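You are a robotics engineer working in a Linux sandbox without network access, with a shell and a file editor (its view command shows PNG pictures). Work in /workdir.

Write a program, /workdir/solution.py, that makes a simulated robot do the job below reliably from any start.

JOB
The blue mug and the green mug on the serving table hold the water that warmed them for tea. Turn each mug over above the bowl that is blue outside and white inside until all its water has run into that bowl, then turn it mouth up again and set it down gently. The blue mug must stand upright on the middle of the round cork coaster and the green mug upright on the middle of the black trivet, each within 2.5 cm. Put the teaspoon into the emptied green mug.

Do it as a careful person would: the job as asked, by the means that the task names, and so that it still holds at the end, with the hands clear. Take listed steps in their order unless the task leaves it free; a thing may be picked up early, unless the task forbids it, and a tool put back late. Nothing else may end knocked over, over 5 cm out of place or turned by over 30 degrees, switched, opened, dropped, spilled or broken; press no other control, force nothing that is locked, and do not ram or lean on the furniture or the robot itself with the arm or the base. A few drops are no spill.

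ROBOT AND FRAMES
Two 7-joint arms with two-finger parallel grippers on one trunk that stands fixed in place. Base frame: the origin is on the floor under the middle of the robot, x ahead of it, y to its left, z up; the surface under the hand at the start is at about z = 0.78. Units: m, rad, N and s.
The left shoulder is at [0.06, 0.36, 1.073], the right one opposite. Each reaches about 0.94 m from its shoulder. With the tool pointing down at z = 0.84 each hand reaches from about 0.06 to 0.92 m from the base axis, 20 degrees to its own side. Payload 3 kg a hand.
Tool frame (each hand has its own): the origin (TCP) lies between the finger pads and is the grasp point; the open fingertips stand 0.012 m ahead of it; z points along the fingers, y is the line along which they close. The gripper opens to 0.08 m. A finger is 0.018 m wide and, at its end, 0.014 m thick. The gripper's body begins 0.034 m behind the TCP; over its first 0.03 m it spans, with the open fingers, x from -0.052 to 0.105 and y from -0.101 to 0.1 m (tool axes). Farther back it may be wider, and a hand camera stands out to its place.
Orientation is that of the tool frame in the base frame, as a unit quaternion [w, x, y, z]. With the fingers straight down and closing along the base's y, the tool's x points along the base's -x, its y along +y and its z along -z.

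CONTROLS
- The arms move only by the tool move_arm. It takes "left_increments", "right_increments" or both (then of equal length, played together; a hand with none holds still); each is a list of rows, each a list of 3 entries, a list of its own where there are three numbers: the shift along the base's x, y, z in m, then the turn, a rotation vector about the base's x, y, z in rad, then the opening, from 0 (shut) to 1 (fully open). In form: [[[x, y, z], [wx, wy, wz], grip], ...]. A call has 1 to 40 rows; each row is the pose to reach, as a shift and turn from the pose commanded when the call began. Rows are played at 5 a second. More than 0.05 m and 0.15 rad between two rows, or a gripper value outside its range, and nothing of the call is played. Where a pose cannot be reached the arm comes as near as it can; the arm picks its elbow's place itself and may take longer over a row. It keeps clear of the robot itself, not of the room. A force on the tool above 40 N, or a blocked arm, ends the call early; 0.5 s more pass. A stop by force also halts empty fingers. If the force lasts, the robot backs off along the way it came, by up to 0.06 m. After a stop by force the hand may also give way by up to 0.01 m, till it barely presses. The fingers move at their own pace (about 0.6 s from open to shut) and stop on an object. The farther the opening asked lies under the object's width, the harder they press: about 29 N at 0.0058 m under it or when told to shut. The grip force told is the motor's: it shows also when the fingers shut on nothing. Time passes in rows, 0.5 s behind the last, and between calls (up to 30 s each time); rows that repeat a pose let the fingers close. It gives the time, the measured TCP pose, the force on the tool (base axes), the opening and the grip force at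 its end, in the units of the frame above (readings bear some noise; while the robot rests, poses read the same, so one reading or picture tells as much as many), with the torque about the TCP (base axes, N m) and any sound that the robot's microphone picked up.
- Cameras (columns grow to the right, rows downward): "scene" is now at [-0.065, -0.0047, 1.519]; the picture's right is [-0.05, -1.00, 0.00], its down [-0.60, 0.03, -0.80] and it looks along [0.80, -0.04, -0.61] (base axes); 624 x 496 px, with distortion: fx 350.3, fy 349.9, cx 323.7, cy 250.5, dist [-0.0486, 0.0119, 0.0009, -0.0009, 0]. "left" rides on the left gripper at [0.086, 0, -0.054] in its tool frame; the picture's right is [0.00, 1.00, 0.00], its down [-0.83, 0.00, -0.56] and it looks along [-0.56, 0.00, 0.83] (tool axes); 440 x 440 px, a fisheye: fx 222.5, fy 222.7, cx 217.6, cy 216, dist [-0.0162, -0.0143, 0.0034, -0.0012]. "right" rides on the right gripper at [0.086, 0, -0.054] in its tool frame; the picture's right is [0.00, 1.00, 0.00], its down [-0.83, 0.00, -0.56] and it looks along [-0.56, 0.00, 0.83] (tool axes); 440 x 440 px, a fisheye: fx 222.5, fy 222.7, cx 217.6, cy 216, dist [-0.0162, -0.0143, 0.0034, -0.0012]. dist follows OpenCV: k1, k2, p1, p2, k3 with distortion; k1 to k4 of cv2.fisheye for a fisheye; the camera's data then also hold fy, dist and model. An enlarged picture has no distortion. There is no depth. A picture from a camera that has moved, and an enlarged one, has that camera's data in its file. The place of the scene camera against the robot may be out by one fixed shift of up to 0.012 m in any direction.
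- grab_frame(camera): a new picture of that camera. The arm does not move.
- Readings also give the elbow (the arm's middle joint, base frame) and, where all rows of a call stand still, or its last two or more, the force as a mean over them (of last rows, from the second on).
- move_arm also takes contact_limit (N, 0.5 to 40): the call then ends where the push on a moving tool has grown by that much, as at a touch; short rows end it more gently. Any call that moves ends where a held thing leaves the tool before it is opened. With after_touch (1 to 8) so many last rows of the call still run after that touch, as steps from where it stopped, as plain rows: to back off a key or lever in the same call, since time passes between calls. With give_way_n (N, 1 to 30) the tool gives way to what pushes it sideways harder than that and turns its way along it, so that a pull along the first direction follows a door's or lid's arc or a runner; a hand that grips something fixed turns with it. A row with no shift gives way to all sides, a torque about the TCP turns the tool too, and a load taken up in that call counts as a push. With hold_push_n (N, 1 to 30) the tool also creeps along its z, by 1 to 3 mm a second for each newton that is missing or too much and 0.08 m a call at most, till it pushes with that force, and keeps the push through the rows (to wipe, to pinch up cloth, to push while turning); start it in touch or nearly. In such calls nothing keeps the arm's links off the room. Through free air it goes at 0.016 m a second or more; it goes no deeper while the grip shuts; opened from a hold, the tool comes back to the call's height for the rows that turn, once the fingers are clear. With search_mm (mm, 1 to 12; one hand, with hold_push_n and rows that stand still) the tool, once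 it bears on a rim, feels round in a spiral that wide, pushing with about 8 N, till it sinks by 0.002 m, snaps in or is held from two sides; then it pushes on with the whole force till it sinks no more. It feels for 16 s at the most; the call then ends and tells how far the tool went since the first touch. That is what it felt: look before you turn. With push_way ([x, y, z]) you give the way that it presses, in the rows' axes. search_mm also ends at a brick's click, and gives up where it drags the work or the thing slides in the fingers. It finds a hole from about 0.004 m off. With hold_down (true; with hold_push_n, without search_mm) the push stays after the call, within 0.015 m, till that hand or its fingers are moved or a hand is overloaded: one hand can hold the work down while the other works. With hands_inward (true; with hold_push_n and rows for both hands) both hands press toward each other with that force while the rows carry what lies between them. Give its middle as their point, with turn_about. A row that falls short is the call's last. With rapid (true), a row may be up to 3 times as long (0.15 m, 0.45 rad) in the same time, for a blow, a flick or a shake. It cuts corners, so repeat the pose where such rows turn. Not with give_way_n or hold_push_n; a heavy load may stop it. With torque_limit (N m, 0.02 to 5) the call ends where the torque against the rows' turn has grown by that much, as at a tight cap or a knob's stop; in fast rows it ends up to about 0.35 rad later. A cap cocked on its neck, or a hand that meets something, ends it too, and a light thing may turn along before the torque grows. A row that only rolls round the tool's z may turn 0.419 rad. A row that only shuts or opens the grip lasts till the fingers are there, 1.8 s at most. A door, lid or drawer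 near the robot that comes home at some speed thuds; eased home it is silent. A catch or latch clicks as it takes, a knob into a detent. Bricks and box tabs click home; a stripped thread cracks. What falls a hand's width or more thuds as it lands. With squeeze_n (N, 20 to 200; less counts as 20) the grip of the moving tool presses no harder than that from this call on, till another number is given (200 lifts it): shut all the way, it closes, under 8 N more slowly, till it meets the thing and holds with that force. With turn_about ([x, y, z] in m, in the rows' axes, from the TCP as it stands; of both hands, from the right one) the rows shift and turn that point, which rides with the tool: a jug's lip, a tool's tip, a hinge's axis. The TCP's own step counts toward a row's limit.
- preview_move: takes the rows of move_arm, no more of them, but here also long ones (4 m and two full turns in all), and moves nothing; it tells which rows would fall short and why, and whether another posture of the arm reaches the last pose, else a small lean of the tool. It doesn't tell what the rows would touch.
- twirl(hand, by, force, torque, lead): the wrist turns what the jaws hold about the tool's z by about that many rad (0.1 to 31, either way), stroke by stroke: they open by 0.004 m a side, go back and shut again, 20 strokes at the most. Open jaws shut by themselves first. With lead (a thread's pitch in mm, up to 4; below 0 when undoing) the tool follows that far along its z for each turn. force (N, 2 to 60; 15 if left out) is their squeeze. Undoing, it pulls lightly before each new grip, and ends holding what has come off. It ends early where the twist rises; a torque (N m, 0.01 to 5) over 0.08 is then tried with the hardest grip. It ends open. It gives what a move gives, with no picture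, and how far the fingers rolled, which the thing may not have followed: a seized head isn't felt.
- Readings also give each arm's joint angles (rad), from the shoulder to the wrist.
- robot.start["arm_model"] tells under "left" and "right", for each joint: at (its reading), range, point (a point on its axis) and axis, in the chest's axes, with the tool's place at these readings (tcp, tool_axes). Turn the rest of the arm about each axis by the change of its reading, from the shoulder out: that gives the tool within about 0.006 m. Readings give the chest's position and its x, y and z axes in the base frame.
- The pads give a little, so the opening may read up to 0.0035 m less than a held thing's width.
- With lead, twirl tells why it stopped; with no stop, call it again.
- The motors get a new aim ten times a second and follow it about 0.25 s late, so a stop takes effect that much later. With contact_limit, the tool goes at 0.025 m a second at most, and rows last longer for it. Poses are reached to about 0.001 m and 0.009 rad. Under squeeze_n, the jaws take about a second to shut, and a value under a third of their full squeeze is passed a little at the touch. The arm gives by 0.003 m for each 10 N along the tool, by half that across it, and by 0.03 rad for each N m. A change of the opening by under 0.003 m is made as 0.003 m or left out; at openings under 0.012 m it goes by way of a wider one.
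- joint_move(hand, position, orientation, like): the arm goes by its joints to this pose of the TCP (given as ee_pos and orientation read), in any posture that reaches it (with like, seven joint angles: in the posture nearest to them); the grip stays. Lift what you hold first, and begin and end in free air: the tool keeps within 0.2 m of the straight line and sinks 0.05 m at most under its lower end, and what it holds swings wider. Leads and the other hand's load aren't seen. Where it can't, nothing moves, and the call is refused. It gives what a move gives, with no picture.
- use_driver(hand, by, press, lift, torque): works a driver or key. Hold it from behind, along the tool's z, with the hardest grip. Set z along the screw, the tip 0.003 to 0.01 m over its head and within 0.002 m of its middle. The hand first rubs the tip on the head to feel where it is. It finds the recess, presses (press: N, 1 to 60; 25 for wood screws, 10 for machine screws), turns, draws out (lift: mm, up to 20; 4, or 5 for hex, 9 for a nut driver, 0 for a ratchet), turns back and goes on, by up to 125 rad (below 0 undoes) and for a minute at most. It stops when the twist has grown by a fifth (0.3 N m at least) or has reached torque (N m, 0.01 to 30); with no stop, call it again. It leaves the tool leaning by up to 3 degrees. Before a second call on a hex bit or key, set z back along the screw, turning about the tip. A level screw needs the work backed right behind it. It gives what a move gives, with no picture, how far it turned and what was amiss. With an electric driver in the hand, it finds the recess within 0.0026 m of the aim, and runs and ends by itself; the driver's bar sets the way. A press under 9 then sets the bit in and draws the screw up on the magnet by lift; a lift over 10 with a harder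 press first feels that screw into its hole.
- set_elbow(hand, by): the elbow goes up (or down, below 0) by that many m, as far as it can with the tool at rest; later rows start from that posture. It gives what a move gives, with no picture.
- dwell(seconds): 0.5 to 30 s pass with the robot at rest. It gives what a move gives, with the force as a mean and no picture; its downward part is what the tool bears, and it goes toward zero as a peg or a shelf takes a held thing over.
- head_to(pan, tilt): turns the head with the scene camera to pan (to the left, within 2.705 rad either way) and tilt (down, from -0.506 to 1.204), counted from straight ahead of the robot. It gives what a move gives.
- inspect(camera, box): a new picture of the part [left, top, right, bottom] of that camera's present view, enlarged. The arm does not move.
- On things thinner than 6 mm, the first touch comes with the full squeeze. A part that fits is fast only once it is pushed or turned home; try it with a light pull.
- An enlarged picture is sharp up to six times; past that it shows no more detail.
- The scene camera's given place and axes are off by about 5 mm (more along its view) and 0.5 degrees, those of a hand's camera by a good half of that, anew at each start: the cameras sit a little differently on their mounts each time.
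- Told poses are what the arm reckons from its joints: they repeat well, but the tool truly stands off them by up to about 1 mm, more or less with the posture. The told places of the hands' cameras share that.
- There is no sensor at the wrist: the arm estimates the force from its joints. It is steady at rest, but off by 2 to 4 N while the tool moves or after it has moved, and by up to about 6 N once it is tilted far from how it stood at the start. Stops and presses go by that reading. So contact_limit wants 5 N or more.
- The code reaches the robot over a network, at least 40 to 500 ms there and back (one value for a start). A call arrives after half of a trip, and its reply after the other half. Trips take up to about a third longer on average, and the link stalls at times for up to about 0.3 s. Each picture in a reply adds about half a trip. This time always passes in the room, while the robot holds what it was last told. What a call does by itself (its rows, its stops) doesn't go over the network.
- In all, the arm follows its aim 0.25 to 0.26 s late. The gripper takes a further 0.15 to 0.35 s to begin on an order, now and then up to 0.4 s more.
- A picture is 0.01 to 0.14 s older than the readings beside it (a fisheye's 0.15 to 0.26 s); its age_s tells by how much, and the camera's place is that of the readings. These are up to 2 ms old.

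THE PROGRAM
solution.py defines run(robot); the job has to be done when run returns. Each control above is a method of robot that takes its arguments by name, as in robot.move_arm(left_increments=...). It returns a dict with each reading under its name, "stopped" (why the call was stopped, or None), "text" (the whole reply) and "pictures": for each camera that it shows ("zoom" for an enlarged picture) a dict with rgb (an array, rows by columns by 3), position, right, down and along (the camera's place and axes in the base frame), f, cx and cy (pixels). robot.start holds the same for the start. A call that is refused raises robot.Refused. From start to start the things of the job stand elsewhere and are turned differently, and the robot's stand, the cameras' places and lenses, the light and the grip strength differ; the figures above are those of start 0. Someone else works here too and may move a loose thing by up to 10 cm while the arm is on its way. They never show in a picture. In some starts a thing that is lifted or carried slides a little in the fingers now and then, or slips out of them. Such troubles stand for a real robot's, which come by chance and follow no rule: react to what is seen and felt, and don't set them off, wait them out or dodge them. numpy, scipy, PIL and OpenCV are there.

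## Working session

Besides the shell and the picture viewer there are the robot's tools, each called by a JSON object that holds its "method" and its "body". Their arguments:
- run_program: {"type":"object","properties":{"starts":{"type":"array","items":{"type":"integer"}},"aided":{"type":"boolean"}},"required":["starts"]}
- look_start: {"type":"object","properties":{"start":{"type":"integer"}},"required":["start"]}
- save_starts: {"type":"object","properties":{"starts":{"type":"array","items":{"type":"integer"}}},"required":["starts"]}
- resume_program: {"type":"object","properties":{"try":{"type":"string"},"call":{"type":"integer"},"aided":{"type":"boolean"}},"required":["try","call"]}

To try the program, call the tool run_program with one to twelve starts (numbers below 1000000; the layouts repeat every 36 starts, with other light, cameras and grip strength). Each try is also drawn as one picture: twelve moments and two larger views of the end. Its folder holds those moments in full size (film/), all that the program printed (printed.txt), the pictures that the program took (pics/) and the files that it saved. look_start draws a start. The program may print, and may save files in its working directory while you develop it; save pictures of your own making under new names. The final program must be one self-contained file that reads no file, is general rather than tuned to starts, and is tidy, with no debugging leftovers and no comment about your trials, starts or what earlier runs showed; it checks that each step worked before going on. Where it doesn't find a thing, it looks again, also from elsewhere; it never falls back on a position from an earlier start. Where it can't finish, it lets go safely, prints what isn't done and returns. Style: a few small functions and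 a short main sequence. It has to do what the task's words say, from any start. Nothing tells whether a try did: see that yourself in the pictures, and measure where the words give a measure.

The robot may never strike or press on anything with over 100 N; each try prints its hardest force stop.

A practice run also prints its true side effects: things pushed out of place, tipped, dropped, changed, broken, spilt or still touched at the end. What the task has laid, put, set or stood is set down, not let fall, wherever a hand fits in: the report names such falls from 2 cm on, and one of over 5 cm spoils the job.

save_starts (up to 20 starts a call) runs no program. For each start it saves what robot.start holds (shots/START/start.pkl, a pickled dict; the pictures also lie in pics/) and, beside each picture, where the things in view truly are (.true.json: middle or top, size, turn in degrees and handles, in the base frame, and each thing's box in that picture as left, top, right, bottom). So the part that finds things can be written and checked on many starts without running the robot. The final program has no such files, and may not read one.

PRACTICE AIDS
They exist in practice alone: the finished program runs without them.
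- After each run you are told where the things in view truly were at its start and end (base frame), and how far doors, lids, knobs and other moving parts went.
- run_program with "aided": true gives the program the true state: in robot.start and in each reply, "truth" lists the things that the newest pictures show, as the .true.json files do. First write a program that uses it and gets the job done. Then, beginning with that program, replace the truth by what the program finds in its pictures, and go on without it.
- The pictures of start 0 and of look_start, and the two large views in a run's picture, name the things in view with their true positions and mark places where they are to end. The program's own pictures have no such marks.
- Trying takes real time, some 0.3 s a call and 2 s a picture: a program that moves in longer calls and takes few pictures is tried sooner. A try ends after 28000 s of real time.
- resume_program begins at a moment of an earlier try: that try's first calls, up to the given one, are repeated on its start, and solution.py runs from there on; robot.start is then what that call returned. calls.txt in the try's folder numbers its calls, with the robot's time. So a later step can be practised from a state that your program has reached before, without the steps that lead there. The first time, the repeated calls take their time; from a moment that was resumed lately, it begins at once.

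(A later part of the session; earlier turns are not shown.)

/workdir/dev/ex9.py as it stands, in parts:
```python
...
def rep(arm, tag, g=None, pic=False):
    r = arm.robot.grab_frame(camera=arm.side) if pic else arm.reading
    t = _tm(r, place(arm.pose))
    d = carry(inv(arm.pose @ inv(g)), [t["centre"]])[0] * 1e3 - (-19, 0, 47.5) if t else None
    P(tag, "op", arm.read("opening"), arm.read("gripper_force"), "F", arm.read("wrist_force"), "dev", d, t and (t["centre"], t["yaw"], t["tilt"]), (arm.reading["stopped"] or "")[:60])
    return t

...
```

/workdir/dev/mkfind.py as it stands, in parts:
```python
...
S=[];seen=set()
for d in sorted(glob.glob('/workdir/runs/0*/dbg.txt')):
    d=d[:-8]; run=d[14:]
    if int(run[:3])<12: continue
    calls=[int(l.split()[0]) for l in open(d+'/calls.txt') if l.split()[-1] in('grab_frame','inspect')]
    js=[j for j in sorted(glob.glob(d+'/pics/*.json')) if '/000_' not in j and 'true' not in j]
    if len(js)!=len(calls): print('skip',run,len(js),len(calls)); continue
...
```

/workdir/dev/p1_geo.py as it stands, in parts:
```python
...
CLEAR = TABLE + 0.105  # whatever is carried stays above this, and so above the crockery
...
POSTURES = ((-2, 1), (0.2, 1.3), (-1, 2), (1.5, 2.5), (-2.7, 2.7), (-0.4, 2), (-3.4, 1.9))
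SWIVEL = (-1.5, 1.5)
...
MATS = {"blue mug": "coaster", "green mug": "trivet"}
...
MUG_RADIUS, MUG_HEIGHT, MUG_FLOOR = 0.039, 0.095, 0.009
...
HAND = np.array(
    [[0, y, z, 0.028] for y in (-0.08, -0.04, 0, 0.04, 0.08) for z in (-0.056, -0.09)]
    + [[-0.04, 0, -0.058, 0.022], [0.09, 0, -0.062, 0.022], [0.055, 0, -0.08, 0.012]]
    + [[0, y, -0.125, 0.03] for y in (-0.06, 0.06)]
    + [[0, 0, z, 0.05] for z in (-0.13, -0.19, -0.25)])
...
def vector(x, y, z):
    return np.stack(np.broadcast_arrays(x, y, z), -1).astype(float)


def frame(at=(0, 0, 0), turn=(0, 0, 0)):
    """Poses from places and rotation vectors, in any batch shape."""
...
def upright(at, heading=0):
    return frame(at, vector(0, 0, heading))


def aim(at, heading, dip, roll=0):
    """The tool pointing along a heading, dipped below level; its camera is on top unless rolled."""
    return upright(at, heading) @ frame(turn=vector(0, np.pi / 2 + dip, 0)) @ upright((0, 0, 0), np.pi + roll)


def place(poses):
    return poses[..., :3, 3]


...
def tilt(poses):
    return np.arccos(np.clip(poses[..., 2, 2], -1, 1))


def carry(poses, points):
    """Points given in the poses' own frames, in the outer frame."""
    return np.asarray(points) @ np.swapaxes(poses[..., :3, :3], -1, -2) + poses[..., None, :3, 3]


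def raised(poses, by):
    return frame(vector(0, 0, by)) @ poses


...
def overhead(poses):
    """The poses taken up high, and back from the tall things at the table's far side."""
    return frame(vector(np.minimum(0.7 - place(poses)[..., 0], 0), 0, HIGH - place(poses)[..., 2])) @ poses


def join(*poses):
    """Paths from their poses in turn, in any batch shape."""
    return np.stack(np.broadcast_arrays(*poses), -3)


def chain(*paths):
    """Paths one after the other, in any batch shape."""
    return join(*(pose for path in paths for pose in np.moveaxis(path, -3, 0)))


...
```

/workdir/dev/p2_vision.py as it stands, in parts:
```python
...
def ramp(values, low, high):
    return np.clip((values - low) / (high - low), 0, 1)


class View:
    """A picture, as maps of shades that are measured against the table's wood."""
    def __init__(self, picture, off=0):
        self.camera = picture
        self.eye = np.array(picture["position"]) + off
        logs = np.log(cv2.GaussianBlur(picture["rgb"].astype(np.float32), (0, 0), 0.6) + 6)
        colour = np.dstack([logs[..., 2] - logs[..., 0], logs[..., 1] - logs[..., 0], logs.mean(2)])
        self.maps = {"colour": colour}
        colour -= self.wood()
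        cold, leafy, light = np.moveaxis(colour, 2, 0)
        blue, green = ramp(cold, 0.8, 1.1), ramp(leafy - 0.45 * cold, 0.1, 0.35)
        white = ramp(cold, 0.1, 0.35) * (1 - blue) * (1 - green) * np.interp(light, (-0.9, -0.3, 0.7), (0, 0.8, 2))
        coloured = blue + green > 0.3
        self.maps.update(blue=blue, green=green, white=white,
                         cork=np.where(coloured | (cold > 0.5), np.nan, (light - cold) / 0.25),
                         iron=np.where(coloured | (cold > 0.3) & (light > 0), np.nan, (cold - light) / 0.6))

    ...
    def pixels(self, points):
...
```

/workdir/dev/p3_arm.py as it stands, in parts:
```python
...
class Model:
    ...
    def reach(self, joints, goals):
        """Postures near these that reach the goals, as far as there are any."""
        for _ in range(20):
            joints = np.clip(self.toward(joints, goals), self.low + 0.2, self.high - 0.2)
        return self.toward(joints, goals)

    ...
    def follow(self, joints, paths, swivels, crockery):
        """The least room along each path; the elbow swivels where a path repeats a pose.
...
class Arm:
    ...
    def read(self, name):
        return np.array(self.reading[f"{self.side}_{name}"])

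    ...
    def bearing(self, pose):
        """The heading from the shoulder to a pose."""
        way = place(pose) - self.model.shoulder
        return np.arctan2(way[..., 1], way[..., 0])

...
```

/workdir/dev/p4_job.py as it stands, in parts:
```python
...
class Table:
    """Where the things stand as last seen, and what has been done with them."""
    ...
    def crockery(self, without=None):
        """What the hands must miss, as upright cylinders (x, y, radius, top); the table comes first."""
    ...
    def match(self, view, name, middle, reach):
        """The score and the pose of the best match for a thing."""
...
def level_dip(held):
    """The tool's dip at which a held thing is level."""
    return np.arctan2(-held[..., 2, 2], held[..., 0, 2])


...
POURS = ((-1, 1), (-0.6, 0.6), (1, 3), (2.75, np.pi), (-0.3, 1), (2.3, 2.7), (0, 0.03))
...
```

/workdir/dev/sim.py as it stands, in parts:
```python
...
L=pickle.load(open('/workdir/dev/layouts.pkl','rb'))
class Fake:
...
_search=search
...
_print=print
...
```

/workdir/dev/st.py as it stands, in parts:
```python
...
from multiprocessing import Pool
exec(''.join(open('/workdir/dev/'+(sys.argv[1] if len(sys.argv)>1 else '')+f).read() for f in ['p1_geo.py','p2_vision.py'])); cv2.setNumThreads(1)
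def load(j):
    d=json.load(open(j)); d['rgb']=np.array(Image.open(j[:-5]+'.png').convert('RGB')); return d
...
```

```bash
cd /workdir/dev; cat > wl.py <<'E'
import sys,glob,json,re,cv2,numpy as np
exec(open('p1_geo.py').read()+open('p2_vision.py').read())
tiles=[]
for d in sorted(glob.glob('/workdir/runs/035_*'))+sorted(glob.glob('/workdir/runs/033_*')):
    calls=[int(l.split()[0]) for l in open(d+'/calls.txt') if l.split()[-1] in('grab_frame','inspect')]
    js=[j for j in sorted(glob.glob(d+'/pics/*.json')) if '/000_' not in j and 'true' not in j]
    J=dict(zip(calls,js)); seen=set()
    for l in open(d+'/dbg.txt'):
        m=re.match(r' #(\d+) find (\w+) mug [\d.]+ \[([^\]]*)\]',l)
        if m and m[2] not in seen and ('left' in J[int(m[1])] or 'right' in J[int(m[1])]):
            seen.add(m[2]); j=J[int(m[1])]; cam=json.load(open(j)); at=np.array(m[3].split(),float)
            v=View.__new__(View); v.camera=cam; v.eye=np.array(cam['position'])
            im=cv2.imread(j[:-5]+'.png'); c=v.pixels(at+(0,0,.085)).astype(int)
            t=cv2.resize(im[c[1]-50:c[1]+50,c[0]-50:c[0]+50],None,fx=2,fy=2,interpolation=cv2.INTER_CUBIC)
            for z in (.02,.04,.06):
                p=((v.pixels(at+(.034,0,z))-c+50)*2).astype(int); cv2.line(t,(p[0]-5,p[1]),(p[0]+5,p[1]),(0,0,255),1)
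            cv2.putText(t,d[-2:],(2,12),0,.45,(0,255,255),1); tiles.append(t)
while len(tiles)%8: tiles.append(tiles[0]*0)
cv2.imwrite('m0.png',np.vstack([np.hstack(tiles[i:i+8]) for i in range(0,len(tiles),8)]))
E
python3 wl.py
```

```text
(no output)
```

View /workdir/dev/m0.png

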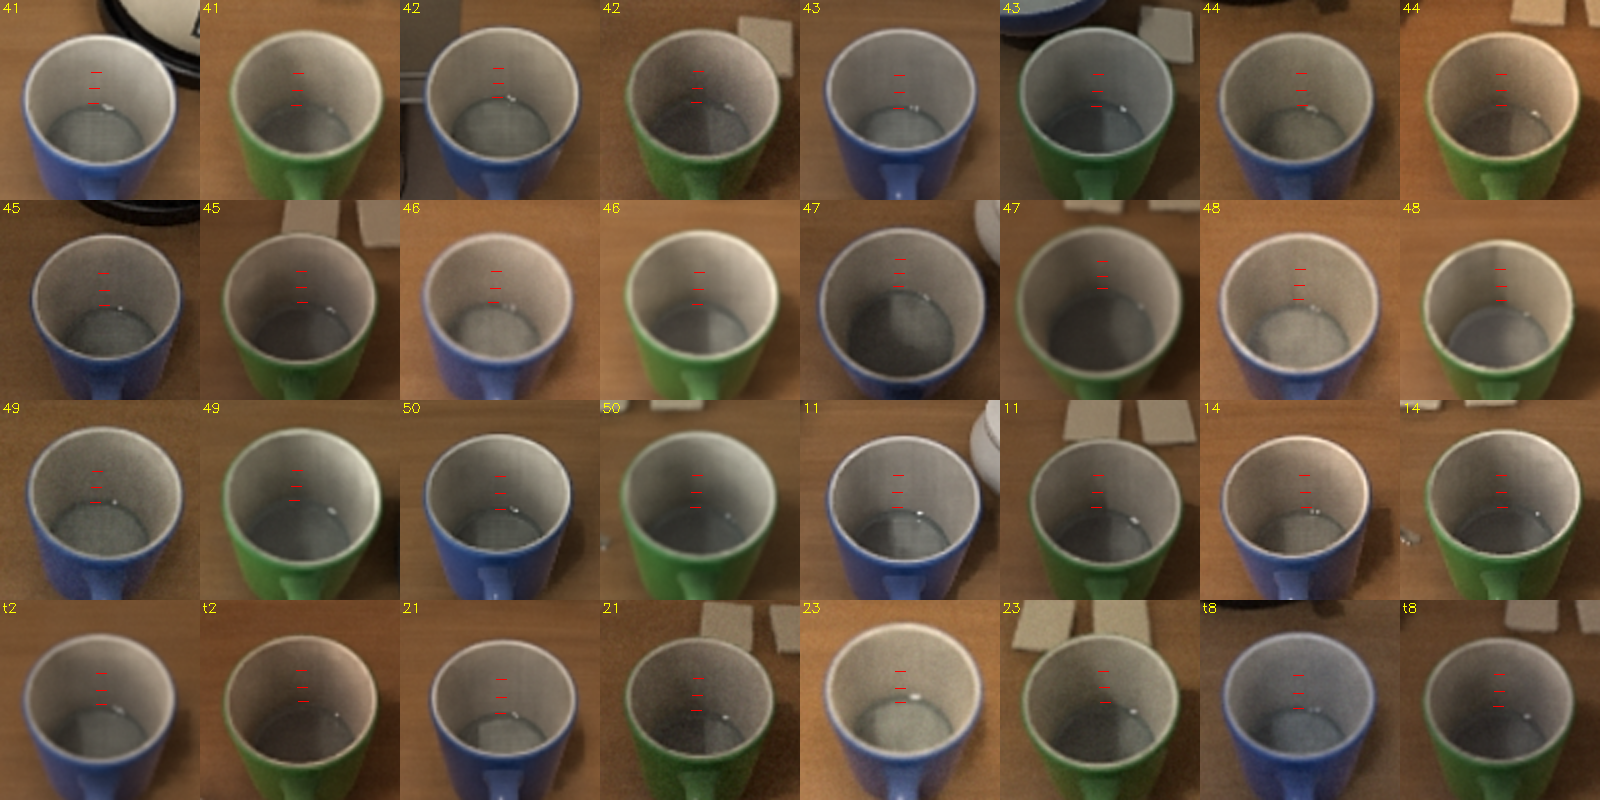

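```bash
cd /workdir/dev
cat > k7.py <<'E'
import sys
from sim import *
import sim
def grasp(dip,skew):
    depth=np.interp(dip,(0.63,0.73,1.19,1.57),(0.0035,0.01,0.025,0.031))
    return upright((0,0,0),skew)@aim(vector(-0.003,0,MUG_HEIGHT-depth),0,dip)
def pour_paths(table, arm, held, *manner):
    start, swing, delay, roll, sense, turned, short = np.asarray(manner)[..., None]
    bowl = table.poses["bowl"]
    done, way = np.linspace(0, 1, 15), arm.bearing(bowl)
    level = level_dip(held)[..., None]
    dip = level + (np.pi - turned - 2 * level) * done ** delay
    tools = aim((0, 0, 0), way + start + swing * done, dip, np.copysign(roll, sense * arm.outward) * done)
    mugs = tools @ held[..., None, :, :]
    axis = mugs[..., :3, 2]
    down = axis * axis[..., 2:] - (0, 0, 1)
    down[..., 0, :] = down[..., 1, :] * (1, 1, 0)
    down /= norm(down, axis=-1, keepdims=True)
    heel = place(mugs) + MUG_RADIUS * down
    lip = heel + MUG_HEIGHT * axis
    hand = (carry(tools, HAND[:, :3])[..., 2] - HAND[:, 3]).min(-1) + 0.01
    rise = CLEAR - np.min([lip[..., 2], heel[..., 2], hand], 0)
    lag = short + 0.12 * (1 - ramp(tilt(mugs), 0, 1))
    shift = place(bowl) - lag[..., None] * vector(np.cos(way), np.sin(way), 0) - 0.01 * axis[..., 8:9, :] - lip
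    shift[..., 2] = rise
    running = np.interp(tilt(mugs), (1.05, 1.25, 1.6, 1.8), (0, 1, 1, 0))
    fall = (running * (lip[..., 2] + rise - CLEAR)).max(-1)
    graze = (running * (0.02 - (lip * tools[..., :3, 0]).sum(-1))).max(-1)
    beyond = np.maximum((place(mugs) + shift)[..., 0].max(-1) + MUG_RADIUS - place(bowl)[0] - 0.08, 0)
    D.update(fall=fall,graze=graze,beyond=beyond)
    return frame(shift) @ tools, 3 * (fall + beyond + short[..., 0]) + 40 * graze - 0.15 * turned[..., 0]
D={}
P=list(POURS); P[5]=(2.15,2.6); P[6]=(0,0.035); P[2]=(1,3.5)
for s in map(int,sys.argv[1:]):
    R=Fake(start(s)); R.layout=dict(L[s]); T=Table(R); out=[]
    for name in MATS:
      mug=T.poses[name]
      for arm in (T.arms[:1] if name=='blue mug' else T.arms[::-1]):
        def rate(v):
            dip,skew,*manner=v[8:]
            g=grasp(dip,skew); tool=mug@g
            on,cost=pour_paths(T,arm,inv(g),*manner)
            back=mug@upright((0,0,0),skew)@frame((-0.04,0,0))@grasp(dip,0*skew)
            paths=chain(join(raised(back,0.08),back,tool,raised(tool,0.11),on[...,0,:,:]),on)
            above=overhead(paths[:,:1])
            room=arm.model.follow(arm.model.reach(v[:7].T,above[:,0]),chain(above,paths),v[7],T.crockery(without=name))
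            return room,cost+0.05*np.abs(v[7])+0.3*np.abs(dip-.95)+2*np.maximum(.8-dip,0)+.3*np.abs(skew)
        try:
            v=sim._search(rate,(*POSTURES,SWIVEL,(.63,1.25),(-.35,.35),*P)); r,c=rate(v[:,None])
            out.append(f'{name[0]}{arm.side[0]} {r[0]:.2f} d{np.degrees(v[8]):.0f} k{np.degrees(v[9]):.0f} T{np.degrees(v[15]):.0f} s{v[16]*1e3:.0f} f{D["fall"][0]*1e3:.0f} g{D["graze"][0]*1e3:.0f}'); break
        except OutOfReach: out.append(f'{name[0]}{arm.side[0]} XX')
    sim._print(s,np.array(L[s]['blue mug']),np.array(L[s]['bowl']),' | '.join(out),flush=True)
E
export OMP_NUM_THREADS=1 OPENBLAS_NUM_THREADS=1; (timeout 570 python3 k7.py $(seq 0 17) > o1 2>&1 & timeout 570 python3 k7.py $(seq 18 35) > o2 2>&1; wait); cat o1 o2
```

```text
0 [0.84 0.31] [ 0.8  -0.01] bl 0.31 d58 k17 T124 s1 f25 g-0 | gr 0.33 d51 k1 T141 s34 f26 g-0
1 [0.76 0.27] [0.86 0.03] bl 0.31 d47 k2 T141 s18 f25 g-0 | gr 0.25 d55 k-14 T128 s5 f27 g-0
2 [0.81 0.18] [ 0.9  -0.12] bl XX | gr 0.30 d54 k1 T148 s18 f25 g-0
3 [0.88 0.39] [0.84 0.08] bl 0.33 d57 k0 T123 s0 f26 g-0 | gr 0.30 d50 k1 T125 s6 f26 g-0
4 [0.93 0.15] [ 0.92 -0.07] bl 0.11 d41 k-4 T144 s35 f28 g1 | gr 0.29 d54 k-7 T148 s27 f28 g-0
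5 [0.97 0.41] [0.69 0.2 ] bl XX | gr 0.31 d52 k-2 T124 s0 f28 g-0
6 [0.97 0.47] [0.86 0.09] bl 0.11 d45 k2 T144 s19 f22 g-0 | gr 0.27 d55 k-2 T123 s35 f29 g-0
7 [0.83 0.34] [ 0.87 -0.07] bl 0.22 d58 k-1 T133 s27 f21 g-0 | gr 0.33 d56 k0 T136 s10 f27 g-0
8 [0.89 0.32] [0.84 0.09] bl 0.34 d50 k2 T124 s4 f23 g-0 | gr 0.29 d52 k-2 T124 s11 f25 g-0
9 [0.96 0.35] [0.85 0.14] bl 0.20 d46 k2 T147 s5 f23 g-0 | gr 0.19 d47 k5 T127 s35 f26 g-0
10 [0.7  0.39] [0.85 0.18] bl 0.32 d54 k11 T148 s0 f21 g-0 | gr 0.14 d45 k-2 T128 s35 f30 g1
11 [0.94 0.13] [0.75 0.2 ] bl 0.14 d46 k-3 T146 s5 f29 g-0 | gr 0.29 d51 k-2 T125 s19 f26 g-0
12 [0.77 0.37] [0.88 0.09] bl 0.33 d46 k-0 T145 s2 f26 g-0 | gr 0.17 d46 k-2 T133 s24 f26 g-0
13 [0.88 0.39] [0.95 0.07] bl 0.25 d47 k3 T124 s35 f23 g-0 | gr XX | gl 0.21 d47 k-0 T144 s35 f29 g-0
14 [0.8 0.3] [0.88 0.12] bl 0.26 d55 k2 T148 s13 f31 g-0 | gr 0.14 d46 k-9 T128 s35 f31 g1
15 [0.83 0.26] [0.91 0.1 ] bl 0.33 d49 k2 T145 s14 f24 g-0 | gr XX | gl 0.27 d54 k-16 T148 s15 f30 g-0
16 [0.97 0.33] [0.88 0.09] bl 0.09 d46 k7 T149 s11 f24 g-0 | gr 0.21 d48 k0 T135 s24 f31 g0
17 [0.95 0.27] [ 0.85 -0.01] bl 0.20 d52 k1 T124 s0 f23 g-0 | gr 0.31 d52 k-2 T138 s33 f26 g-0
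18 [0.87 0.22] [0.82 0.08] bl 0.33 d54 k3 T149 s31 f32 g-0 | gr 0.30 d51 k1 T128 s4 f24 g-0
19 [0.8  0.32] [0.86 0.17] bl 0.33 d57 k-1 T146 s0 f40 g-0 | gr 0.08 d42 k-7 T143 s34 f38 g4
20 [0.86 0.46] [0.88 0.05] bl 0.33 d56 k-1 T125 s14 f22 g-0 | gr 0.27 d50 k0 T129 s35 f26 g-0
21 [0.88 0.32] [0.92 0.08] bl 0.29 d48 k-0 T147 s15 f25 g-0 | gr XX | gl 0.28 d51 k-4 T142 s31 f25 g-0
22 [0.9  0.41] [ 0.88 -0.04] bl 0.24 d56 k2 T148 s31 f30 g-0 | gr 0.28 d56 k-3 T146 s35 f21 g-0
23 [0.89 0.4 ] [0.92 0.07] bl 0.32 d54 k1 T139 s29 f35 g-0 | gr 0.11 d44 k2 T135 s35 f30 g1
24 [0.97 0.34] [0.92 0.11] bl 0.09 d45 k-8 T128 s3 f23 g-0 | gr XX | gl 0.19 d46 k-13 T148 s11 f25 g-0
25 [0.86 0.48] [0.88 0.16] bl 0.35 d51 k1 T149 s9 f35 g-0 | gr XX | gl 0.35 d53 k-2 T137 s8 f26 g-0
26 [0.9 0.3] [0.95 0.09] bl 0.21 d48 k0 T144 s32 f26 g-0 | gr XX | gl 0.23 d48 k-4 T125 s27 f29 g-0
27 [0.82 0.45] [0.82 0.22] bl 0.36 d55 k0 T149 s22 f26 g-0 | gr 0.09 d44 k-10 T124 s35 f29 g1
28 [0.87 0.22] [0.86 0.03] bl 0.31 d58 k-3 T129 s2 f30 g-0 | gr 0.22 d65 k4 T132 s14 f21 g-0
29 [0.98 0.42] [0.87 0.17] bl XX | gr XX | gl 0.29 d53 k-0 T149 s17 f33 g-0
30 [0.85 0.35] [0.85 0.01] bl 0.29 d63 k1 T141 s10 f22 g-0 | gr 0.28 d59 k6 T124 s3 f23 g-0
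31 [0.94 0.46] [0.85 0.08] bl 0.22 d52 k6 T148 s0 f30 g-0 | gr 0.24 d46 k-1 T123 s6 f28 g-0
32 [0.89 0.49] [ 0.92 -0.01] bl 0.20 d49 k2 T141 s35 f25 g-0 | gr 0.25 d47 k-2 T145 s34 f28 g-0
33 [0.8  0.47] [0.84 0.08] bl 0.28 d56 k1 T145 s29 f22 g-0 | gr 0.28 d50 k1 T135 s13 f22 g-0
34 [0.89 0.5 ] [0.89 0.14] bl 0.34 d56 k5 T146 s16 f24 g-0 | gr XX | gl 0.35 d58 k-2 T149 s25 f24 g-0
35 [0.86 0.36] [0.83 0.14] bl 0.34 d54 k2 T148 s1 f28 g-0 | gr 0.32 d46 k-4 T123 s25 f26 g-0
```

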